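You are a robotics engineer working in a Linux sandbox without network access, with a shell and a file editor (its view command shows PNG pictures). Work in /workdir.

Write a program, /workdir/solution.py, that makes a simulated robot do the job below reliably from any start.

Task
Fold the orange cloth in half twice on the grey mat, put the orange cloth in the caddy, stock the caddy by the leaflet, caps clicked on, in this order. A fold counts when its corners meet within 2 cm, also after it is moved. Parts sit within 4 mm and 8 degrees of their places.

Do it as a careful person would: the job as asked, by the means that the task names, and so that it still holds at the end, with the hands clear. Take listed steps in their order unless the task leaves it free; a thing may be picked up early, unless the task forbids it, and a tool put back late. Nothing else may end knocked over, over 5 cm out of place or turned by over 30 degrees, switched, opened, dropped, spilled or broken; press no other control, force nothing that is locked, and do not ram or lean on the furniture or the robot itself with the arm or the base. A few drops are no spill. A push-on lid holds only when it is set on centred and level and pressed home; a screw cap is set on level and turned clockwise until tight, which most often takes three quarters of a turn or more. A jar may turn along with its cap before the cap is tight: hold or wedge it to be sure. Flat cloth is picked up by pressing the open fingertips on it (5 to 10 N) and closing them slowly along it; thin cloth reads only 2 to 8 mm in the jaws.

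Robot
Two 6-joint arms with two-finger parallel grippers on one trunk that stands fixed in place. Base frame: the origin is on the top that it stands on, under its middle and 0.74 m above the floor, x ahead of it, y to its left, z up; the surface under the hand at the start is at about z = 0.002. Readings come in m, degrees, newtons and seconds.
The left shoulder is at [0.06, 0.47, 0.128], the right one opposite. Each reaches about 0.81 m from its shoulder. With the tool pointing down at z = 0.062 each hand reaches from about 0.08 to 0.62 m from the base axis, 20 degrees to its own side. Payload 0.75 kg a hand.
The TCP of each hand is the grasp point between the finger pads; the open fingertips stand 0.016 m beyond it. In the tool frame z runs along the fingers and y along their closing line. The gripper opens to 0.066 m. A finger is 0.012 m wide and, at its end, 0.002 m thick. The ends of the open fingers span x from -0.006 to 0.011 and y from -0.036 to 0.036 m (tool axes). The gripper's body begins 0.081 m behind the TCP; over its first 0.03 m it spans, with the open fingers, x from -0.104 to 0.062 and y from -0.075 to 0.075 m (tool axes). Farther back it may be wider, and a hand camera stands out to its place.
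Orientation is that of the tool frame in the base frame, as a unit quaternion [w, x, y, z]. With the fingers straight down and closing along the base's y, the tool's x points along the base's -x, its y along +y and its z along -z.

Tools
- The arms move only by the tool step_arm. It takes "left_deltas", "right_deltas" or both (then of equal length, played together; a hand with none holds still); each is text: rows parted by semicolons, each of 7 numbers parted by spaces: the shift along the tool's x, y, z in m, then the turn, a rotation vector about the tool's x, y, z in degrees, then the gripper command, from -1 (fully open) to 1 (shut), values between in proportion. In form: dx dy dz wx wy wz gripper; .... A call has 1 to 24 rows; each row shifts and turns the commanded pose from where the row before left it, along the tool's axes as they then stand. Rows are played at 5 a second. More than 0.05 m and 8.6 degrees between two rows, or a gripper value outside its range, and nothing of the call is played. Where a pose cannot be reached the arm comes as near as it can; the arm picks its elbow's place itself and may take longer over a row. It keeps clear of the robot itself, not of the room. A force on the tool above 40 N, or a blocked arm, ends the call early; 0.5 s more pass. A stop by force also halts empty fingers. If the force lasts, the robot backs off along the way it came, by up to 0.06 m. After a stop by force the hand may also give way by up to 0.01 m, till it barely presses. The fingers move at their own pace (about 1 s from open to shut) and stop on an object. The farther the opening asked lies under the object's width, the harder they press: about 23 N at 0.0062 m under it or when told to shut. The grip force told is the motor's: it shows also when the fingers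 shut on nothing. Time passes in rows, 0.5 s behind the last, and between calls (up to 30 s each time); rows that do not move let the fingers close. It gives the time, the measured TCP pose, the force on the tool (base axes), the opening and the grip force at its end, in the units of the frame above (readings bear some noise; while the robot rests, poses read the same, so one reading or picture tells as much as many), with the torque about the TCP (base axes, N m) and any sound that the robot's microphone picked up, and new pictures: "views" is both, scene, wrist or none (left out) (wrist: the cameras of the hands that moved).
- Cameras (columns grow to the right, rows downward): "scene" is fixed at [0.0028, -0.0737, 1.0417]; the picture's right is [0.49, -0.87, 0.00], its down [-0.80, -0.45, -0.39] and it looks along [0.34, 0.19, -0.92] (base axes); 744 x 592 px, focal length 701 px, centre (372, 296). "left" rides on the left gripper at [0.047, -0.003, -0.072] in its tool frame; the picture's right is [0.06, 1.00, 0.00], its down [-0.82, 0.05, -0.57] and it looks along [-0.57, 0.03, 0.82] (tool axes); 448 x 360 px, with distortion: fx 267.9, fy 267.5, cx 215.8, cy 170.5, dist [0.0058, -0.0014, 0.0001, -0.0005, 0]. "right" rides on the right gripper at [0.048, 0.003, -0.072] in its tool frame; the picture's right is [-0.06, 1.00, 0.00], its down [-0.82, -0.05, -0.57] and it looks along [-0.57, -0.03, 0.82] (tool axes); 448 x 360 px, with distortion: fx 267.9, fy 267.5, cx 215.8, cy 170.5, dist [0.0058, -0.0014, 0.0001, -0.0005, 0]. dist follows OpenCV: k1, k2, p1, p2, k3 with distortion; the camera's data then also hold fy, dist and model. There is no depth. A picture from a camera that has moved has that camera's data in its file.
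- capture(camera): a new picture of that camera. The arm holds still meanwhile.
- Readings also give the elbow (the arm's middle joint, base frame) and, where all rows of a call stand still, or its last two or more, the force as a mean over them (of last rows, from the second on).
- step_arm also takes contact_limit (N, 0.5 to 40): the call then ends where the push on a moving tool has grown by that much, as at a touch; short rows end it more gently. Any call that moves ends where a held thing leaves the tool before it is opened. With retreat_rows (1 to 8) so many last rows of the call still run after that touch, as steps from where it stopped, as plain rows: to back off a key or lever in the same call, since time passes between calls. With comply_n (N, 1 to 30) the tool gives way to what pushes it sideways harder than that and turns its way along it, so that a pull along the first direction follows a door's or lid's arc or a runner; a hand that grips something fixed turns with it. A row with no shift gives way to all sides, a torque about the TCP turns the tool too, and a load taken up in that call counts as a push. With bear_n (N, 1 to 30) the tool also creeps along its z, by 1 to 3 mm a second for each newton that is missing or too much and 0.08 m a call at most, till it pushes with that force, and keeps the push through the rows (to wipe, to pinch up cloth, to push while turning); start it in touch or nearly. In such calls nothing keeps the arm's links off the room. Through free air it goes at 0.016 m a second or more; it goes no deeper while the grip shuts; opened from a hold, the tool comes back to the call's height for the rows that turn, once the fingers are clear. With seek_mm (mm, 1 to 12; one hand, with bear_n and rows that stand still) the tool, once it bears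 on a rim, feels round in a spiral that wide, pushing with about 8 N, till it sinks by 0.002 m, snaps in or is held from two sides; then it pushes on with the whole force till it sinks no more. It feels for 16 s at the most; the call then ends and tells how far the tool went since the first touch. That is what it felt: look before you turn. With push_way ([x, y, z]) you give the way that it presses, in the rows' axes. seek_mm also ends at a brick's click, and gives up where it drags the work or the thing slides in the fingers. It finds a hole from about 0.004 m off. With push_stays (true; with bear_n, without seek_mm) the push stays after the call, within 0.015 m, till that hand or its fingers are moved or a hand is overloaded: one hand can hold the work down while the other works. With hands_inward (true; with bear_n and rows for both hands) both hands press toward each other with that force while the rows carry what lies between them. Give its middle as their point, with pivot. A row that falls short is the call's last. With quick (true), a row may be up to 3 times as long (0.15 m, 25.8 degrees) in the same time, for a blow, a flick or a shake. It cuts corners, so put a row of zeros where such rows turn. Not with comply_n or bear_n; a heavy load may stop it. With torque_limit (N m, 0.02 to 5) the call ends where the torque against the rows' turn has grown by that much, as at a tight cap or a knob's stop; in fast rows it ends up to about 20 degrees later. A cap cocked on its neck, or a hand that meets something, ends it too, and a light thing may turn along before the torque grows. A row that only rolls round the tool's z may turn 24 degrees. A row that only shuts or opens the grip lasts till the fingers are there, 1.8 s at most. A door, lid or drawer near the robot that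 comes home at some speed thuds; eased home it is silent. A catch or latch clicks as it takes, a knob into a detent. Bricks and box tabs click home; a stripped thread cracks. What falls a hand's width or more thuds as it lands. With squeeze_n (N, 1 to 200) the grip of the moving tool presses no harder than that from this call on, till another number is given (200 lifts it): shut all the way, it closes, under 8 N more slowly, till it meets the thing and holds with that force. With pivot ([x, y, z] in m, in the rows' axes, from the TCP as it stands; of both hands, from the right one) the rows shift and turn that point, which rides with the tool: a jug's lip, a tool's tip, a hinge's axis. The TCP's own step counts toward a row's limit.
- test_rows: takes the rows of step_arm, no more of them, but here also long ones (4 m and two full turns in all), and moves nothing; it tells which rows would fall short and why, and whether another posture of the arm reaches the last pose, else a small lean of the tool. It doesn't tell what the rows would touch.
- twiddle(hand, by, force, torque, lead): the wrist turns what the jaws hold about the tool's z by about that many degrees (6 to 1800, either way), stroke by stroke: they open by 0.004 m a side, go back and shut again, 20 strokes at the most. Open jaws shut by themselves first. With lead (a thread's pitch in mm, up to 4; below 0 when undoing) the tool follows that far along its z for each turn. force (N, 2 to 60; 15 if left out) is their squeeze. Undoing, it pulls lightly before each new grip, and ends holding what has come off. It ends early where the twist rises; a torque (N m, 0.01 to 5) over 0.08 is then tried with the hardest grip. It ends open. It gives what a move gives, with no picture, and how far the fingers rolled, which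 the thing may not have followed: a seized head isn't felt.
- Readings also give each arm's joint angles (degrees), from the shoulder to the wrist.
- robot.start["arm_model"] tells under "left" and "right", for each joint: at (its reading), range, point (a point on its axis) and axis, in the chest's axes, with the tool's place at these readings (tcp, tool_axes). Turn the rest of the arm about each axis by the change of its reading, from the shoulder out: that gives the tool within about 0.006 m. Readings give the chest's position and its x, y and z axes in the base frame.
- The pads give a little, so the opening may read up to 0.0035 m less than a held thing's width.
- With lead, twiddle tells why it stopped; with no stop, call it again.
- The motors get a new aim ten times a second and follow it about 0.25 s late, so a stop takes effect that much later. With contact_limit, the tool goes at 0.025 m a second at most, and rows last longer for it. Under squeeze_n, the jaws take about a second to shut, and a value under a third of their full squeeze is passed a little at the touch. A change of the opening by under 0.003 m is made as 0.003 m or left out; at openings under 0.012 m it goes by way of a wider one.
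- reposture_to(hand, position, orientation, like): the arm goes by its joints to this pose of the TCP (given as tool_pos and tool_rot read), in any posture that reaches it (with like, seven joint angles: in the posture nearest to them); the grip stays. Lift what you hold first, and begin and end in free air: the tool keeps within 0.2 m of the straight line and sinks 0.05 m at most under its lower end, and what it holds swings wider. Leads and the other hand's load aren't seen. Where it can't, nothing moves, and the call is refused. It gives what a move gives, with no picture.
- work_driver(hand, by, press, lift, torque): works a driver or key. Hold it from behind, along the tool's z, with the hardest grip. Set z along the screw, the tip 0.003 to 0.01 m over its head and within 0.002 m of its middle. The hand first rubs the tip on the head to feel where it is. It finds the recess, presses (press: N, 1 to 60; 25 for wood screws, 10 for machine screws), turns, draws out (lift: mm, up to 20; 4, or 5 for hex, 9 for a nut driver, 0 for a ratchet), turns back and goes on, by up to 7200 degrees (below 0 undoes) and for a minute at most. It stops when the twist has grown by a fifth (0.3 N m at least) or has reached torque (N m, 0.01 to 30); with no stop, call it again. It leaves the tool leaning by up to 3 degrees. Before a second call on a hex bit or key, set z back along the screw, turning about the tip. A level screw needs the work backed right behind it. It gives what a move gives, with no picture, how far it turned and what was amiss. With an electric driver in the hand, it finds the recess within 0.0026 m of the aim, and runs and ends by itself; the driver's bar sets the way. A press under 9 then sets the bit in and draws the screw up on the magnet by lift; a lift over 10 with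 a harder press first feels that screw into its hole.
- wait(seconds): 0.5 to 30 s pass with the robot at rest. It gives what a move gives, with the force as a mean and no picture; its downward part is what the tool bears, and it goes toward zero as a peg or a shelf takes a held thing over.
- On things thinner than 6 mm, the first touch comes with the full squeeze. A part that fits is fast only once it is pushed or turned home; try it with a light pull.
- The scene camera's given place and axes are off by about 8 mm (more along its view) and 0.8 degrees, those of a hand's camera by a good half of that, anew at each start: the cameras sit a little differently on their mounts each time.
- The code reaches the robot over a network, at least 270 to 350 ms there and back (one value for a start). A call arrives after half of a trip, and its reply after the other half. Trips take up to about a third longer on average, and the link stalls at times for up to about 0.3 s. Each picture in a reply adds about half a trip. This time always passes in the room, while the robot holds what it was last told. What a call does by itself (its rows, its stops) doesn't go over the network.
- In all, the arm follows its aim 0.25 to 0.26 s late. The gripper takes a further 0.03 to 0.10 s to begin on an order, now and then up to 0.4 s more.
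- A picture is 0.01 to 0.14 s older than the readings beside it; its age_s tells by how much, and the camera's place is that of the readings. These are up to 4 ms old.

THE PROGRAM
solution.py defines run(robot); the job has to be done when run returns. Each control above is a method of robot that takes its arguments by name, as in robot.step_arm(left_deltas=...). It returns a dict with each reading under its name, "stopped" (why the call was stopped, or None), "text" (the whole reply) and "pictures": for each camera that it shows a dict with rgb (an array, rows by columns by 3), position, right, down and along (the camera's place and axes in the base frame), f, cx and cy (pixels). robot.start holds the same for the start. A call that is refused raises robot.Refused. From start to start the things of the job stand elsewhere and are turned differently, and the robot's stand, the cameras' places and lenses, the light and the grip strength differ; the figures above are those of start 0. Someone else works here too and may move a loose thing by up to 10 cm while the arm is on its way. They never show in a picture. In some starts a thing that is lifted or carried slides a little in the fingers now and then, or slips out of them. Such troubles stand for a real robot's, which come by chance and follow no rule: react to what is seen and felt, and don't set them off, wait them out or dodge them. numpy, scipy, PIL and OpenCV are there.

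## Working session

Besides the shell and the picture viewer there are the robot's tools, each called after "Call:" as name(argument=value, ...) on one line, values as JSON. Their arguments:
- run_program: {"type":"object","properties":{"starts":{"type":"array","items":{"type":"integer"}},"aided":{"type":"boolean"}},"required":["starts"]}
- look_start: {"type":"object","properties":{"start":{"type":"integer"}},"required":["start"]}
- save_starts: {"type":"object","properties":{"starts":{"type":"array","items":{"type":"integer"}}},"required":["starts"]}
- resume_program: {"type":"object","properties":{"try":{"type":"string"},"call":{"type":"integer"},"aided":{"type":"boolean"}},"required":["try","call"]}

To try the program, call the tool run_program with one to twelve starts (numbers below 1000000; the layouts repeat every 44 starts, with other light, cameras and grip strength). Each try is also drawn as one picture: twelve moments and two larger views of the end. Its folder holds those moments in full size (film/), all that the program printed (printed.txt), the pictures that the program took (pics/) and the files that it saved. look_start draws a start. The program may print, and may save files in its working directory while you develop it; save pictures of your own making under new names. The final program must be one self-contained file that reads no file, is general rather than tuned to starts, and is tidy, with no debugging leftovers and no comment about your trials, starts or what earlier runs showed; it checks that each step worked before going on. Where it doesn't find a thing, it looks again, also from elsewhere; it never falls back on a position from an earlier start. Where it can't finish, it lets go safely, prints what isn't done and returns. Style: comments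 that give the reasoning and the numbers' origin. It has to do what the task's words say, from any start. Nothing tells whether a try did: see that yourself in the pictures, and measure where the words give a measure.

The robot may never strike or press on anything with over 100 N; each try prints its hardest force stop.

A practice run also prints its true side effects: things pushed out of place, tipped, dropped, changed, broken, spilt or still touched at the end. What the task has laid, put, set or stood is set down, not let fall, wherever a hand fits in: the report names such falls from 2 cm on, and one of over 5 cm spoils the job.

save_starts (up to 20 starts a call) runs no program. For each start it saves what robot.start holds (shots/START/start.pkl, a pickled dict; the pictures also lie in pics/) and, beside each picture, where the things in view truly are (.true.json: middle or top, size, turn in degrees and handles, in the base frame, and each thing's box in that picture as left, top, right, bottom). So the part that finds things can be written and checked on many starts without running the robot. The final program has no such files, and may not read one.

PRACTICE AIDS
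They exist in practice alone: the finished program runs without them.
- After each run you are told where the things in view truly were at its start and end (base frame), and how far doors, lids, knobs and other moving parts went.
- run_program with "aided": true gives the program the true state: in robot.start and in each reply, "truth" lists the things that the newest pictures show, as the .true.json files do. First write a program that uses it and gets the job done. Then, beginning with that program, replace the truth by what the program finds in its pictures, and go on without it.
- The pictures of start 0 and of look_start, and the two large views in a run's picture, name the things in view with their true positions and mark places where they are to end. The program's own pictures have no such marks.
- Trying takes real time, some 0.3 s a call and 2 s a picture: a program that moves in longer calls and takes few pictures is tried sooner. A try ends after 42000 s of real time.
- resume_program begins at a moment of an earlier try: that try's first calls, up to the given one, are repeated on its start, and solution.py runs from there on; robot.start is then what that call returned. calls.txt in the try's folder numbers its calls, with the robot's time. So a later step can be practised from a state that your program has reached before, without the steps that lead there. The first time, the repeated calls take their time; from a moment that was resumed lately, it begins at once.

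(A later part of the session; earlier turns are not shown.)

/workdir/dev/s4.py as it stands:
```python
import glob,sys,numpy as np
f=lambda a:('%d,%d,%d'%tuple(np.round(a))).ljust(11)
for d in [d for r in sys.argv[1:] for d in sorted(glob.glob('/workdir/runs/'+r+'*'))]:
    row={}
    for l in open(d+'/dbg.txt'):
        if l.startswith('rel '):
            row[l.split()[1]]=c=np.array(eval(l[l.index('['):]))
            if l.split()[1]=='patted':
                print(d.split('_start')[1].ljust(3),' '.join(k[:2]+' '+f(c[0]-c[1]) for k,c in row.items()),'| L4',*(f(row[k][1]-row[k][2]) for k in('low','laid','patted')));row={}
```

Call:
run_program(starts=[0,1,2,3,5,6,8,10,11,14,16,17], aided=true)

```text
start 0: the program ran to its end; ended at 1866 s after 661 calls; force stops 0; side effects: none; picture: runs/128_start0/film.png
truly, at the start (base frame, m): orange cloth middle [0.381, -0.173, 0.019], its own corners [[0.276, -0.209, 0.003], [0.348, -0.218, 0.003], [0.462, -0.253, 0.005], [0.412, -0.032, 0.004]], 42% lying open; grey mat top [0.375, -0.195, 0.002], turned -90.0 degrees; caddy top [0.446, 0.15, 0.004], turned -90.0 degrees; white spray bottle middle [0.246, 0.084, 0.048], turned -31.0 degrees; red air blower middle [0.496, 0.309, 0.059], turned -15.0 degrees; yellow swab tube middle [0.184, 0.092, 0.039], turned -4.0 degrees; green putty pot middle [0.306, 0.296, 0.022], turned 154.0 degrees; blue bottle cap middle [0.372, 0.416, 0.015], turned -125.0 degrees; black tube cap middle [0.277, 0.429, 0.009], turned 158.0 degrees; green pot lid middle [0.203, 0.375, 0.008], turned 68.0 degrees; teal cleaning caddy middle [0.415, 0.15, 0.017], turned -90.0 degrees; leaflet middle [0.644, 0.235, 0.133], turned -90.0 degrees
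truly, at the end (base frame, m): orange cloth middle [0.441, 0.168, 0.009], its own corners [[0.385, 0.094, 0.01], [0.386, 0.105, 0.024], [0.375, 0.104, 0.021], [0.383, 0.106, 0.02]], 26% lying open; grey mat top [0.375, -0.195, 0.002], turned -90.0 degrees; caddy top [0.446, 0.15, 0.004], turned -90.0 degrees; white spray bottle middle [0.246, 0.084, 0.048], turned -31.0 degrees; red air blower middle [0.496, 0.309, 0.059], turned -15.0 degrees; yellow swab tube middle [0.184, 0.092, 0.039], turned -4.0 degrees; green putty pot middle [0.306, 0.296, 0.022], turned 154.0 degrees; blue bottle cap middle [0.372, 0.416, 0.015], turned -125.0 degrees; black tube cap middle [0.277, 0.429, 0.009], turned 158.0 degrees; green pot lid middle [0.203, 0.375, 0.008], turned 68.0 degrees; leaflet middle [0.644, 0.235, 0.133], turned -90.0 degrees; teal cleaning caddy middle [0.415, 0.15, 0.017], turned -90.0 degrees; red data lead middle [0.233, -0.503, 0.002]; yellow data lead middle [0.33, -0.503, 0.002]; yellow data plug middle [0.306, -0.595, 0.004], turned 90.0 degrees; blue data lead middle [0.427, -0.503, 0.002]

start 1: the program ran to its end; ended at 436 s after 156 calls; force stops 0; side effects: none; picture: runs/128_start1/film.png
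truly, at the start (base frame, m): orange cloth middle [0.406, -0.093, 0.021], its own corners [[0.305, -0.051, 0.013], [0.358, -0.102, 0.003], [0.484, -0.205, 0.005], [0.478, 0.008, 0.005]], 36% lying open; caddy top [0.422, 0.25, 0.005], turned 178.0 degrees; white spray bottle middle [0.216, 0.284, 0.048], turned -82.0 degrees; red air blower middle [0.239, 0.215, 0.059], turned -22.0 degrees; yellow swab tube middle [0.275, 0.441, 0.039], turned 132.0 degrees; green putty pot middle [0.213, 0.407, 0.022], turned -35.0 degrees; blue bottle cap middle [0.427, 0.448, 0.015], turned 16.0 degrees; black tube cap middle [0.36, 0.459, 0.009], turned 120.0 degrees; green pot lid middle [0.258, 0.507, 0.008], turned -57.0 degrees; blue data plug middle [0.403, -0.445, 0.004], turned 90.0 degrees; yellow data plug middle [0.354, -0.445, 0.004], turned 90.0 degrees; blue data plug middle [0.451, -0.445, 0.004], turned 90.0 degrees; yellow data plug middle [0.306, -0.445, 0.004], turned 90.0 degrees; blue data lead middle [0.427, -0.353, 0.002]; yellow data lead middle [0.33, -0.353, 0.002]; disk test rig middle [0.325, -0.66, 0.056], turned -90.0 degrees
truly, at the end (base frame, m): orange cloth middle [0.429, 0.264, 0.009], its own corners [[0.369, 0.188, 0.009], [0.378, 0.189, 0.01], [0.381, 0.188, 0.013], [0.373, 0.187, 0.007]], 26% lying open; grey mat top [0.375, -0.045, 0.002], turned -90.0 degrees; caddy top [0.422, 0.25, 0.005], turned 178.0 degrees; white spray bottle middle [0.216, 0.284, 0.048], turned -82.0 degrees; red air blower middle [0.239, 0.215, 0.059], turned -22.0 degrees; yellow swab tube middle [0.275, 0.441, 0.039], turned 132.0 degrees; green putty pot middle [0.213, 0.407, 0.022], turned -35.0 degrees; blue bottle cap middle [0.427, 0.448, 0.015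], turned 16.0 degrees; black tube cap middle [0.36, 0.459, 0.009], turned 120.0 degrees; green pot lid middle [0.258, 0.507, 0.008], turned -57.0 degrees; teal cleaning caddy middle [0.423, 0.281, 0.018], turned 178.0 degrees; yellow data plug middle [0.306, -0.445, 0.004], turned 90.0 degrees; red data plug middle [0.257, -0.445, 0.004], turned 90.0 degrees; yellow data plug middle [0.354, -0.445, 0.004], turned 90.0 degrees; leaflet middle [0.644, 0.407, 0.133], turned -90.0 degrees; yellow data lead middle [0.33, -0.353, 0.002]

start 2: the program ran to its end; ended at 588 s after 206 calls; force stops 0; side effects: none; picture: runs/128_start2/film.png
truly, at the start (base frame, m): orange cloth middle [0.379, -0.15, 0.021], its own corners [[0.29, -0.101, 0.022], [0.33, -0.17, 0.003], [0.401, -0.257, 0.003], [0.48, -0.06, 0.021]], 28% lying open; grey mat top [0.375, -0.145, 0.002], turned -90.0 degrees; caddy top [0.424, 0.152, 0.005], turned -180.0 degrees; white spray bottle middle [0.282, 0.415, 0.048], turned -4.0 degrees; red air blower middle [0.268, 0.318, 0.059], turned -8.0 degrees; yellow swab tube middle [0.219, 0.145, 0.039], turned -26.0 degrees; green putty pot middle [0.115, 0.179, 0.022], turned -58.0 degrees; blue bottle cap middle [0.449, 0.357, 0.015], turned -175.0 degrees; black tube cap middle [0.487, 0.46, 0.009], turned 41.0 degrees; green pot lid middle [0.197, 0.28, 0.008], turned 8.0 degrees; teal cleaning caddy middle [0.424, 0.183, 0.018], turned -180.0 degrees; leaflet middle [0.643, 0.285, 0.133], turned -90.0 degrees
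truly, at the end (base frame, m): orange cloth middle [0.433, 0.166, 0.009], its own corners [[0.388, 0.086, 0.02], [0.39, 0.101, 0.02], [0.392, 0.091, 0.025], [0.396, 0.09, 0.011]], 26% lying open; grey mat top [0.375, -0.145, 0.002], turned -90.0 degrees; caddy top [0.424, 0.152, 0.005], turned -180.0 degrees; white spray bottle middle [0.282, 0.415, 0.048], turned -4.0 degrees; red air blower middle [0.268, 0.318, 0.059], turned -8.0 degrees; yellow swab tube middle [0.219, 0.145, 0.039], turned -26.0 degrees; green putty pot middle [0.115, 0.179, 0.022], turned -58.0 degrees; blue bottle cap middle [0.449, 0.357, 0.015], turned -175.0 degrees; black tube cap middle [0.487, 0.46, 0.009], turned 41.0 degrees; green pot lid middle [0.197, 0.28, 0.008], turned 8.0 degrees; teal cleaning caddy middle [0.424, 0.183, 0.018], turned -180.0 degrees; leaflet middle [0.643, 0.285, 0.133], turned -90.0 degrees; yellow data lead middle [0.33, -0.453, 0.002]; red data lead middle [0.233, -0.453, 0.002]; yellow data plug middle [0.306, -0.545, 0.004], turned 90.0 degrees; yellow data plug middle [0.354, -0.545, 0.004], turned 90.0 degrees

start 3: the program ran to its end; ended at 453 s after 164 calls; force stops 0; side effects: none; picture: runs/128_start3/film.png
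truly, at the start (base frame, m): orange cloth middle [0.403, -0.126, 0.019], its own corners [[0.294, -0.099, 0.003], [0.356, -0.157, 0.003], [0.468, -0.224, 0.005], [0.468, -0.012, 0.004]], 37% lying open; grey mat top [0.375, -0.145, 0.002], turned -90.0 degrees; caddy top [0.446, 0.2, 0.004], turned -90.0 degrees; white spray bottle middle [0.4, 0.433, 0.048], turned 146.0 degrees; red air blower middle [0.142, 0.165, 0.059], turned -32.0 degrees; yellow swab tube middle [0.227, 0.153, 0.039], turned -153.0 degrees; green putty pot middle [0.025, 0.302, 0.022], turned -145.0 degrees; blue bottle cap middle [0.314, 0.337, 0.015], turned 52.0 degrees; black tube cap middle [0.206, 0.402, 0.009], turned -45.0 degrees; green pot lid middle [0.246, 0.295, 0.008], turned -62.0 degrees; teal cleaning caddy middle [0.415, 0.2, 0.017], turned -90.0 degrees; leaflet middle [0.644, 0.285, 0.133], turned -90.0 degrees
truly, at the end (base frame, m): orange cloth middle [0.445, 0.208, 0.008], its own corners [[0.396, 0.133, 0.007], [0.387, 0.138, 0.014], [0.391, 0.131, 0.016], [0.398, 0.133, 0.005]], 27% lying open; grey mat top [0.375, -0.145, 0.002], turned -90.0 degrees; caddy top [0.446, 0.2, 0.004], turned -90.0 degrees; white spray bottle middle [0.4, 0.433, 0.048], turned 146.0 degrees; red air blower middle [0.142, 0.165, 0.059], turned -32.0 degrees; yellow swab tube middle [0.227, 0.153, 0.039], turned -153.0 degrees; green putty pot middle [0.025, 0.302, 0.022], turned -145.0 degrees; blue bottle cap middle [0.314, 0.337, 0.015], turned 52.0 degrees; black tube cap middle [0.206, 0.402, 0.009], turned -45.0 degrees; green pot lid middle [0.246, 0.295, 0.008], turned -62.0 degrees; leaflet middle [0.644, 0.285, 0.133], turned -90.0 degrees; teal cleaning caddy middle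 [0.415, 0.2, 0.017], turned -90.0 degrees; red data lead middle [0.233, -0.453, 0.002]; yellow data lead middle [0.33, -0.453, 0.002]; red data plug middle [0.257, -0.545, 0.004], turned 90.0 degrees; yellow data plug middle [0.306, -0.545, 0.004], turned 90.0 degrees

start 5: the program ran to its end; ended at 438 s after 161 calls; force stops 0; side effects: none; picture: runs/128_start5/film.png
truly, at the start (base frame, m): orange cloth middle [0.409, -0.186, 0.019], its own corners [[0.304, -0.223, 0.003], [0.385, -0.245, 0.003], [0.477, -0.261, 0.003], [0.405, -0.045, 0.004]], 36% lying open; grey mat top [0.375, -0.195, 0.002], turned -90.0 degrees; caddy top [0.446, 0.15, 0.004], turned -90.0 degrees; white spray bottle middle [0.244, 0.242, 0.048], turned 36.0 degrees; red air blower middle [0.126, 0.255, 0.059], turned 9.0 degrees; yellow swab tube middle [0.368, 0.372, 0.039], turned 106.0 degrees; green putty pot middle [0.124, -0.021, 0.022], turned -134.0 degrees; blue bottle cap middle [0.388, 0.309, 0.015], turned 91.0 degrees; black tube cap middle [0.239, 0.339, 0.009], turned 135.0 degrees; green pot lid middle [0.335, 0.313, 0.008], turned 176.0 degrees; teal cleaning caddy middle [0.415, 0.15, 0.017], turned -90.0 degrees; leaflet middle [0.644, 0.235, 0.133], turned -90.0 degrees
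truly, at the end (base frame, m): orange cloth middle [0.441, 0.176, 0.009], its own corners [[0.367, 0.116, 0.008], [0.384, 0.11, 0.01], [0.377, 0.105, 0.005], [0.383, 0.107, 0.008]], 26% lying open; grey mat top [0.375, -0.195, 0.002], turned -90.0 degrees; caddy top [0.446, 0.15, 0.004], turned -90.0 degrees; white spray bottle middle [0.244, 0.242, 0.048], turned 36.0 degrees; red air blower middle [0.126, 0.255, 0.059], turned 9.0 degrees; yellow swab tube middle [0.368, 0.372, 0.039], turned 106.0 degrees; green putty pot middle [0.124, -0.021, 0.022], turned -134.0 degrees; blue bottle cap middle [0.388, 0.309, 0.015], turned 91.0 degrees; black tube cap middle [0.239, 0.339, 0.009], turned 135.0 degrees; green pot lid middle [0.335, 0.313, 0.008], turned 176.0 degrees; leaflet middle [0.644, 0.235, 0.133], turned -90.0 degrees; teal cleaning caddy middle [0.415, 0.15, 0.017], turned -90.0 degrees; red data lead middle [0.233, -0.503, 0.002]; yellow data lead middle [0.33, -0.503, 0.002]; red data plug middle [0.257, -0.595, 0.004], turned 90.0 degrees; yellow data plug middle [0.306, -0.595, 0.004], turned 90.0 degrees

start 6: the program ran to its end; ended at 525 s after 183 calls; force stops 0; side effects: none; picture: runs/128_start6/film.png
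truly, at the start (base frame, m): orange cloth middle [0.42, -0.181, 0.022], its own corners [[0.317, -0.161, 0.005], [0.371, -0.217, 0.003], [0.516, -0.263, 0.003], [0.473, -0.078, 0.012]], 29% lying open; grey mat top [0.375, -0.145, 0.002], turned -90.0 degrees; caddy top [0.446, 0.2, 0.004], turned -90.0 degrees; white spray bottle middle [0.336, 0.458, 0.048], turned -20.0 degrees; red air blower middle [0.099, 0.003, 0.059], turned 16.0 degrees; yellow swab tube middle [0.244, 0.17, 0.039], turned -6.0 degrees; green putty pot middle [0.26, 0.397, 0.022], turned -80.0 degrees; blue bottle cap middle [0.395, 0.348, 0.015], turned -147.0 degrees; black tube cap middle [0.32, 0.375, 0.009], turned 156.0 degrees; green pot lid middle [0.157, 0.254, 0.008], turned 107.0 degrees; teal cleaning caddy middle [0.415, 0.2, 0.017], turned -90.0 degrees; leaflet middle [0.644, 0.285, 0.133], turned -90.0 degrees
truly, at the end (base frame, m): orange cloth middle [0.445, 0.215, 0.009], its own corners [[0.394, 0.146, 0.005], [0.391, 0.136, 0.018], [0.383, 0.138, 0.007], [0.395, 0.146, 0.008]], 27% lying open; grey mat top [0.375, -0.145, 0.002], turned -90.0 degrees; caddy top [0.446, 0.2, 0.004], turned -90.0 degrees; white spray bottle middle [0.336, 0.458, 0.048], turned -20.0 degrees; red air blower middle [0.099, 0.003, 0.059], turned 16.0 degrees; yellow swab tube middle [0.244, 0.17, 0.039], turned -6.0 degrees; green putty pot middle [0.26, 0.397, 0.022], turned -80.0 degrees; blue bottle cap middle [0.395, 0.348, 0.015], turned -147.0 degrees; black tube cap middle [0.32, 0.375, 0.009], turned 156.0 degrees; green pot lid middle [0.157, 0.254, 0.008], turned 107.0 degrees; leaflet middle [0.644, 0.285, 0.133], turned -90.0 degrees; teal cleaning caddy middle [0.415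, 0.2, 0.017], turned -90.0 degrees; yellow data lead middle [0.33, -0.453, 0.002]; red data lead middle [0.233, -0.453, 0.002]; yellow data plug middle [0.306, -0.545, 0.004], turned 90.0 degrees; red data plug middle [0.257, -0.545, 0.004], turned 90.0 degrees

start 8: the program ran to its end; ended at 437 s after 155 calls; force stops 0; side effects: none; picture: runs/128_start8/film.png
truly, at the start (base frame, m): orange cloth middle [0.424, -0.127, 0.02], its own corners [[0.327, -0.078, 0.004], [0.379, -0.151, 0.003], [0.483, -0.235, 0.007], [0.49, -0.015, 0.004]], 37% lying open; grey mat top [0.375, -0.095, 0.002], turned -90.0 degrees; caddy top [0.446, 0.25, 0.004], turned -90.0 degrees; white spray bottle middle [0.117, 0.15, 0.048], turned 85.0 degrees; red air blower middle [0.337, 0.418, 0.059], turned -103.0 degrees; yellow swab tube middle [0.229, 0.344, 0.039], turned -78.0 degrees; green putty pot middle [0.199, 0.255, 0.022], turned 10.0 degrees; blue bottle cap middle [0.462, 0.497, 0.015], turned -143.0 degrees; black tube cap middle [0.47, 0.409, 0.009], turned 55.0 degrees; green pot lid middle [0.038, 0.28, 0.008], turned 52.0 degrees; teal cleaning caddy middle [0.415, 0.25, 0.017], turned -90.0 degrees; leaflet middle [0.644, 0.335, 0.133], turned -90.0 degrees
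truly, at the end (base frame, m): orange cloth middle [0.454, 0.264, 0.008], its own corners [[0.404, 0.183, 0.006], [0.408, 0.184, 0.014], [0.417, 0.183, 0.014], [0.407, 0.182, 0.005]], 26% lying open; grey mat top [0.375, -0.095, 0.002], turned -90.0 degrees; caddy top [0.446, 0.25, 0.004], turned -90.0 degrees; white spray bottle middle [0.117, 0.15, 0.048], turned 85.0 degrees; red air blower middle [0.337, 0.418, 0.059], turned -103.0 degrees; yellow swab tube middle [0.229, 0.344, 0.039], turned -78.0 degrees; green putty pot middle [0.199, 0.255, 0.022], turned 10.0 degrees; blue bottle cap middle [0.462, 0.497, 0.015], turned -143.0 degrees; black tube cap middle [0.47, 0.409, 0.009], turned 55.0 degrees; green pot lid middle [0.038, 0.28, 0.008], turned 52.0 degrees; leaflet middle [0.644, 0.335, 0.133], turned -90.0 degrees; teal cleaning caddy middle [0.415, 0.25, 0.017], turned -90.0 degrees; red data plug middle [0.257, -0.495, 0.004], turned 90.0 degrees; yellow data plug middle [0.306, -0.495, 0.004], turned 90.0 degrees; red data lead middle [0.233, -0.403, 0.002]; yellow data lead middle [0.33, -0.403, 0.002]

start 10: the program ran to its end; ended at 502 s after 177 calls; force stops 0; side effects: none; picture: runs/128_start10/film.png
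truly, at the start (base frame, m): orange cloth middle [0.404, -0.106, 0.019], its own corners [[0.293, -0.09, 0.003], [0.357, -0.139, 0.003], [0.496, -0.185, 0.005], [0.439, 0.023, 0.004]], 40% lying open; grey mat top [0.375, -0.145, 0.002], turned -90.0 degrees; caddy top [0.446, 0.2, 0.004], turned -90.0 degrees; white spray bottle middle [0.247, 0.122, 0.048], turned -156.0 degrees; red air blower middle [0.387, 0.364, 0.059], turned 163.0 degrees; yellow swab tube middle [0.295, 0.338, 0.039], turned 134.0 degrees; green putty pot middle [0.183, 0.157, 0.022], turned 73.0 degrees; blue bottle cap middle [0.509, 0.375, 0.015], turned 149.0 degrees; black tube cap middle [0.501, 0.456, 0.009], turned 145.0 degrees; green pot lid middle [0.12, 0.289, 0.008], turned -73.0 degrees; teal cleaning caddy middle [0.415, 0.2, 0.017], turned -90.0 degrees; leaflet middle [0.644, 0.285, 0.133], turned -90.0 degrees
truly, at the end (base frame, m): orange cloth middle [0.455, 0.208, 0.008], its own corners [[0.41, 0.125, 0.007], [0.404, 0.131, 0.007], [0.408, 0.128, 0.012], [0.414, 0.125, 0.005]], 26% lying open; grey mat top [0.375, -0.145, 0.002], turned -90.0 degrees; caddy top [0.446, 0.2, 0.004], turned -90.0 degrees; white spray bottle middle [0.247, 0.122, 0.048], turned -156.0 degrees; red air blower middle [0.387, 0.364, 0.059], turned 163.0 degrees; yellow swab tube middle [0.295, 0.338, 0.039], turned 134.0 degrees; green putty pot middle [0.183, 0.157, 0.022], turned 73.0 degrees; blue bottle cap middle [0.509, 0.375, 0.015], turned 149.0 degrees; black tube cap middle [0.501, 0.456, 0.009], turned 145.0 degrees; green pot lid middle [0.12, 0.289, 0.008], turned -73.0 degrees; leaflet middle [0.644, 0.285, 0.133], turned -90.0 degrees; teal cleaning caddy middle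 [0.415, 0.2, 0.017], turned -90.0 degrees; red data lead middle [0.233, -0.453, 0.002]; yellow data lead middle [0.33, -0.453, 0.002]; red data plug middle [0.257, -0.545, 0.004], turned 90.0 degrees; yellow data plug middle [0.306, -0.545, 0.004], turned 90.0 degrees

start 11: the program ran to its end; ended at 485 s after 172 calls; force stops 0; side effects: none; picture: runs/128_start11/film.png
truly, at the start (base frame, m): orange cloth middle [0.409, -0.131, 0.02], its own corners [[0.308, -0.095, 0.003], [0.364, -0.154, 0.003], [0.497, -0.215, 0.004], [0.466, -0.018, 0.004]], 35% lying open; grey mat top [0.375, -0.145, 0.002], turned -90.0 degrees; caddy top [0.446, 0.2, 0.004], turned -90.0 degrees; white spray bottle middle [0.214, 0.332, 0.048], turned -147.0 degrees; red air blower middle [0.145, 0.156, 0.059], turned -89.0 degrees; yellow swab tube middle [0.223, 0.4, 0.039], turned -37.0 degrees; green putty pot middle [0.228, 0.173, 0.022], turned 97.0 degrees; blue bottle cap middle [0.42, 0.369, 0.015], turned -100.0 degrees; black tube cap middle [0.226, 0.266, 0.009], turned -104.0 degrees; green pot lid middle [0.218, 0.099, 0.008], turned 111.0 degrees; teal cleaning caddy middle [0.415, 0.2, 0.017], turned -90.0 degrees; leaflet middle [0.644, 0.285, 0.133], turned -90.0 degrees
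truly, at the end (base frame, m): orange cloth middle [0.446, 0.212, 0.008], its own corners [[0.394, 0.135, 0.007], [0.402, 0.137, 0.015], [0.394, 0.131, 0.005], [0.396, 0.133, 0.007]], 26% lying open; grey mat top [0.375, -0.145, 0.002], turned -90.0 degrees; caddy top [0.446, 0.2, 0.004], turned -90.0 degrees; white spray bottle middle [0.214, 0.332, 0.048], turned -147.0 degrees; red air blower middle [0.145, 0.156, 0.059], turned -89.0 degrees; yellow swab tube middle [0.223, 0.4, 0.039], turned -37.0 degrees; green putty pot middle [0.228, 0.173, 0.022], turned 97.0 degrees; blue bottle cap middle [0.42, 0.369, 0.015], turned -100.0 degrees; black tube cap middle [0.226, 0.266, 0.009], turned -104.0 degrees; green pot lid middle [0.218, 0.099, 0.008], turned 111.0 degrees; leaflet middle [0.644, 0.285, 0.133], turned -90.0 degrees; teal cleaning caddy middle [0.415, 0.2, 0.017], turned -90.0 degrees; yellow data lead middle [0.33, -0.453, 0.002]; red data lead middle [0.233, -0.453, 0.002]; yellow data plug middle [0.306, -0.545, 0.004], turned 90.0 degrees; red data plug middle [0.257, -0.545, 0.004], turned 90.0 degrees

start 14: the program ran to its end; ended at 467 s after 167 calls; force stops 0; side effects: none; picture: runs/128_start14/film.png
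truly, at the start (base frame, m): orange cloth middle [0.43, -0.206, 0.019], its own corners [[0.321, -0.177, 0.003], [0.379, -0.245, 0.003], [0.508, -0.305, 0.003], [0.496, -0.087, 0.004]], 39% lying open; grey mat top [0.375, -0.145, 0.002], turned -90.0 degrees; caddy top [0.391, 0.095, 0.006], turned 175.0 degrees; white spray bottle middle [0.225, 0.374, 0.048], turned 158.0 degrees; red air blower middle [0.207, 0.256, 0.059], turned -168.0 degrees; yellow swab tube middle [0.145, 0.233, 0.039], turned -52.0 degrees; green putty pot middle [0.122, 0.07, 0.022], turned -161.0 degrees; blue bottle cap middle [0.506, 0.376, 0.015], turned -136.0 degrees; black tube cap middle [0.437, 0.395, 0.009], turned -132.0 degrees; green pot lid middle [0.277, 0.302, 0.008], turned -104.0 degrees; teal cleaning caddy middle [0.394, 0.126, 0.018], turned 175.0 degrees; leaflet middle [0.644, 0.285, 0.133], turned -90.0 degrees
truly, at the end (base frame, m): orange cloth middle [0.395, 0.11, 0.011], its own corners [[0.337, 0.037, 0.013], [0.372, 0.053, 0.017], [0.333, 0.044, 0.013], [0.339, 0.037, 0.007]], 25% lying open; grey mat top [0.375, -0.145, 0.002], turned -90.0 degrees; caddy top [0.391, 0.095, 0.006], turned 175.0 degrees; white spray bottle middle [0.225, 0.374, 0.048], turned 158.0 degrees; red air blower middle [0.207, 0.256, 0.059], turned -168.0 degrees; yellow swab tube middle [0.145, 0.233, 0.039], turned -52.0 degrees; green putty pot middle [0.122, 0.07, 0.022], turned -161.0 degrees; blue bottle cap middle [0.506, 0.376, 0.015], turned -136.0 degrees; black tube cap middle [0.437, 0.395, 0.009], turned -132.0 degrees; green pot lid middle [0.277, 0.302, 0.008], turned -104.0 degrees; teal cleaning caddy middle [0.394, 0.126, 0.018], turned 175.0 degrees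; red data lead middle [0.233, -0.453, 0.002]; yellow data lead middle [0.33, -0.453, 0.002]; red data plug middle [0.257, -0.545, 0.004], turned 90.0 degrees; yellow data plug middle [0.306, -0.545, 0.004], turned 90.0 degrees; red data plug middle [0.209, -0.545, 0.004], turned 90.0 degrees

start 16: the program ran to its end; ended at 457 s after 157 calls; force stops 0; side effects: none; picture: runs/128_start16/film.png
truly, at the start (base frame, m): orange cloth middle [0.408, -0.164, 0.02], its own corners [[0.301, -0.169, 0.004], [0.377, -0.2, 0.003], [0.516, -0.221, 0.005], [0.405, -0.029, 0.004]], 39% lying open; grey mat top [0.375, -0.195, 0.002], turned -90.0 degrees; caddy top [0.446, 0.15, 0.004], turned -90.0 degrees; white spray bottle middle [0.178, 0.119, 0.048], turned -115.0 degrees; red air blower middle [0.194, 0.211, 0.059], turned 159.0 degrees; yellow swab tube middle [0.373, 0.363, 0.039], turned 39.0 degrees; green putty pot middle [0.124, -0.024, 0.022], turned -55.0 degrees; blue bottle cap middle [0.482, 0.393, 0.015], turned 54.0 degrees; black tube cap middle [0.297, 0.325, 0.009], turned -130.0 degrees; green pot lid middle [0.182, 0.293, 0.008], turned -73.0 degrees; teal cleaning caddy middle [0.415, 0.15, 0.017], turned -90.0 degrees; leaflet middle [0.644, 0.235, 0.133], turned -90.0 degrees
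truly, at the end (base frame, m): orange cloth middle [0.446, 0.166, 0.009], its own corners [[0.392, 0.091, 0.01], [0.4, 0.09, 0.013], [0.392, 0.091, 0.005], [0.393, 0.09, 0.007]], 25% lying open; grey mat top [0.375, -0.195, 0.002], turned -90.0 degrees; caddy top [0.446, 0.15, 0.004], turned -90.0 degrees; white spray bottle middle [0.178, 0.119, 0.048], turned -115.0 degrees; red air blower middle [0.194, 0.211, 0.059], turned 159.0 degrees; yellow swab tube middle [0.373, 0.363, 0.039], turned 39.0 degrees; green putty pot middle [0.124, -0.024, 0.022], turned -55.0 degrees; blue bottle cap middle [0.482, 0.393, 0.015], turned 54.0 degrees; black tube cap middle [0.297, 0.325, 0.009], turned -130.0 degrees; green pot lid middle [0.182, 0.293, 0.008], turned -73.0 degrees; leaflet middle [0.644, 0.235, 0.133], turned -90.0 degrees; teal cleaning caddy middle [0.415, 0.15, 0.017], turned -90.0 degrees; yellow data lead middle [0.33, -0.503, 0.002]; red data lead middle [0.233, -0.503, 0.002]; yellow data plug middle [0.306, -0.595, 0.004], turned 90.0 degrees; blue data lead middle [0.427, -0.503, 0.002]

start 17: the program ran to its end; ended at 478 s after 167 calls; force stops 0; side effects: none; picture: runs/128_start17/film.png
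truly, at the start (base frame, m): orange cloth middle [0.431, -0.144, 0.02], its own corners [[0.323, -0.104, 0.007], [0.384, -0.169, 0.003], [0.5, -0.24, 0.006], [0.483, -0.03, 0.004]], 35% lying open; caddy top [0.446, 0.25, 0.004], turned -90.0 degrees; white spray bottle middle [0.24, 0.187, 0.048], turned -80.0 degrees; red air blower middle [0.48, 0.435, 0.059], turned -172.0 degrees; yellow swab tube middle [0.109, 0.022, 0.039], turned 126.0 degrees; green putty pot middle [0.255, 0.382, 0.022], turned 5.0 degrees; blue bottle cap middle [0.481, 0.493, 0.015], turned -103.0 degrees; black tube cap middle [0.355, 0.419, 0.009], turned -125.0 degrees; green pot lid middle [0.165, 0.356, 0.008], turned -104.0 degrees; blue data plug middle [0.403, -0.495, 0.004], turned 90.0 degrees; yellow data plug middle [0.354, -0.495, 0.004], turned 90.0 degrees; blue data plug middle [0.451, -0.495, 0.004], turned 90.0 degrees; blue data lead middle [0.427, -0.403, 0.002]; yellow data plug middle [0.306, -0.495, 0.004], turned 90.0 degrees; yellow data lead middle [0.33, -0.403, 0.002]; red data plug middle [0.257, -0.495, 0.004], turned 90.0 degrees
truly, at the end (base frame, m): orange cloth middle [0.447, 0.271, 0.008], its own corners [[0.39, 0.197, 0.01], [0.401, 0.194, 0.013], [0.388, 0.197, 0.005], [0.391, 0.198, 0.009]], 26% lying open; grey mat top [0.375, -0.095, 0.002], turned -90.0 degrees; caddy top [0.446, 0.25, 0.004], turned -90.0 degrees; white spray bottle middle [0.24, 0.187, 0.048], turned -80.0 degrees; red air blower middle [0.48, 0.435, 0.059], turned -172.0 degrees; yellow swab tube middle [0.109, 0.022, 0.039], turned 126.0 degrees; green putty pot middle [0.255, 0.382, 0.022], turned 5.0 degrees; blue bottle cap middle [0.481, 0.493, 0.015], turned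 -103.0 degrees; black tube cap middle [0.355, 0.419, 0.009], turned -125.0 degrees; green pot lid middle [0.165, 0.356, 0.008], turned -104.0 degrees; teal cleaning caddy middle [0.415, 0.25, 0.017], turned -90.0 degrees; leaflet middle [0.644, 0.335, 0.133], turned -90.0 degrees; red data plug middle [0.257, -0.495, 0.004], turned 90.0 degrees; yellow data plug middle [0.306, -0.495, 0.004], turned 90.0 degrees; red data lead middle [0.233, -0.403, 0.002]; yellow data lead middle [0.33, -0.403, 0.002]
```

```bash
cd /workdir && python dev/s2.py 128 2>&1 | tail -40; python dev/s4.py 128 2>&1 | tail -20
```

```text
0   far 7,-9,0   | dn 9,122,28   4,132,18  | 6,-11,1    11,0,5    2,2,1    m13 st 0 -3 -1 / 0 -4 -1
0   far 2,1,2    | dn 25,109,7   12,125,20 | 4,25,0     3,22,9    0,3,2    m25 st 1 -7 1 / 2 -4 -4
0   far 6,1,0    | dn 26,107,9   -1,129,25 | 1,3,4      -8,4,9    -4,-5,9  m13 st -2 -4 2 / 0 -5 3 | h49 -10,-8,6  -3,3,3    -8,5,2   m17
1   far 8,-10,5  | dn 8,122,19   0,133,19  | 2,9,3      5,13,6    0,-4,3   m17 st 1 0 0 / 1 -3 0 | h56 -4,-4,0   -5,-2,0   -2,0,-1  m12
10  far 0,-9,4   | dn 4,121,28   -1,135,19 | 0,-1,3     8,1,5     5,-2,1   m9 st 0 -2 0 / 0 -3 0 | h62 -9,-5,-1  -13,-3,2  -6,-2,1  m11
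11  far 3,-1,13  | dn 9,124,15   -4,134,19 | 5,4,2      3,11,9    -1,3,2   m14 st 0 -3 -1 / 1 -4 0 | h57 -9,0,1    -8,2,1    -1,-1,0  m14
14  far 4,-7,-1  | dn 29,82,24   9,122,30  | -16,47,8   -1,9,6    2,0,4    m50 st 2 -2 1 / 2 -5 0 | h52 2,-10,1   -9,-9,0   -2,-2,2  m40
16  far 4,2,2    | dn 12,126,24  0,128,24  | 7,4,4      5,11,7    3,4,2    m14 st 0 0 0 / 1 -4 -1 | h55 -7,-4,1   -4,1,2    -2,-3,0  m11
17  far 5,2,4    | dn 6,133,21   0,132,18  | 1,5,4      4,13,7    -1,4,2   m15 st 0 -1 1 / 2 -2 -1 | h53 -1,-2,0   -1,1,2    -1,-1,1  m15
2   far -2,-17,2 | dn -4,115,21  1,130,19  | -2,-3,7    10,-4,10  5,-11,3  m15 st 0 -1 2 / 0 -1 4 | h60 -10,1,0   -12,1,0   -4,2,6   m15
3   far 7,-7,0   | dn 5,121,22   6,130,23  | -6,-4,9    4,0,10    1,0,2    m11 st 2 -4 0 / 1 -3 0 | h56 -3,-2,0   -4,-4,1   -2,-1,1  m15
5   far 5,4,1    | dn 13,126,24  4,126,19  | -8,-5,2    -5,10,4   -3,10,2  m15 st 0 -3 0 / 1 -4 0 | h45 -3,-2,1   -1,1,1    0,-4,1   m18
6   far 9,3,7    | dn 25,120,17  2,129,24  | 6,-5,5     5,5,14    0,1,3    m16 st 0 -4 -3 / 2 -5 -2 | h54 0,-3,0    2,-5,1    0,-1,0   m16
8   far 8,-4,-3  | dn 0,130,18   0,133,18  | 1,6,8      5,12,8    -1,-2,1  m17 st 0 -3 0 / 2 -3 0 | h61 -3,-1,1   -5,1,1    -1,-1,-1 m15
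far 5,-2,2 ±3,7,3; L3 1,4,4 ±5,9,3; L4 4,10,8 ±2,6,2; L2 0,0,2 ±2,4,1; dL3 -4,-3,0 ±5,2,1; dL4 -5,1,1 ±5,3,1; dL2 -2,-1,1 ±2,1,1
0   st 7,-9,0      do 5,-10,10    sh -1,-6,11    lo -10,-5,1    la -4,-10,-7   pa -5,-11,-4   | L4 10,21,20    10,0,8      11,0,5     
0   st -5,-10,-4   st 2,1,2       do 13,-16,-13  sh 0,-4,-11    lo 5,6,-11     la 2,7,-14     pa 1,3,-9      | L4 2,28,16     1,22,14     3,22,9     
0   st 0,0,-4      st 6,1,0       do 27,-22,-16  sh 3,1,-18     lo 15,7,-12    la 11,4,-11    pa 9,-1,-5     | L4 -6,22,21    -9,5,17     -8,4,9     
1   st 8,-10,5     do 8,-11,0     sh 0,-3,1      lo -3,1,-4     la -2,-4,-4    pa -3,-4,-3    | L4 5,20,24     4,13,7      5,13,6     
10  st 0,-9,4      do 5,-14,9     sh -3,-5,13    lo -13,-4,3    la -7,-1,-4    pa -8,-2,-2    | L4 7,24,22     5,1,7       8,1,5      
11  st 3,-1,13     do 13,-10,-4   sh 7,2,2       lo 0,-5,2      la 1,-6,-10    pa 2,-7,-7     | L4 3,27,24     2,12,11     3,11,9     
14  st 4,-7,-1     do 20,-40,-6   sh 19,-40,-5   lo -13,29,-17  la -12,38,-9   pa -15,38,2    | L4 -3,18,26    -3,6,17     -1,9,6     
16  st 4,2,2       do 12,-2,0     sh 7,3,3       lo 3,-3,0      la 1,-7,-3     pa 2,-7,-3     | L4 1,20,28     5,11,8      5,11,7     
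17  st 5,2,4       do 6,1,3       sh 5,1,4       lo -1,-3,0     la -2,-8,-4    pa -3,-8,-3    | L4 2,23,25     4,15,13     4,13,7     
2   st -2,-17,2    do -5,-15,2    sh -10,-12,8   lo -17,1,-4    la -10,-1,-5   pa -12,1,-3    | L4 12,13,17    7,-1,13     10,-4,10   
3   st 7,-7,0      do -1,-9,-1    sh -6,-6,-1    lo -7,2,-6     la -8,-4,-3    pa -10,-4,-1   | L4 1,23,26     2,1,12      4,0,10     
5   st 5,4,1       do 9,0,5       sh 3,0,11      lo -7,-7,6     la -2,-14,2    pa -3,-15,-2   | L4 -4,28,21    -7,10,9     -5,10,4    
6   st 9,3,7       do 23,-9,-7    sh 8,4,-2      lo 4,-4,1      la 4,-9,-13    pa 1,-10,-9    | L4 3,24,15     3,9,21      5,5,14     
8   st 8,-4,-3     do 0,-3,0      sh 1,-4,4      lo -4,-1,-2    la -3,-6,-1    pa -4,-6,0     | L4 4,21,24     4,12,10     5,12,8     
```

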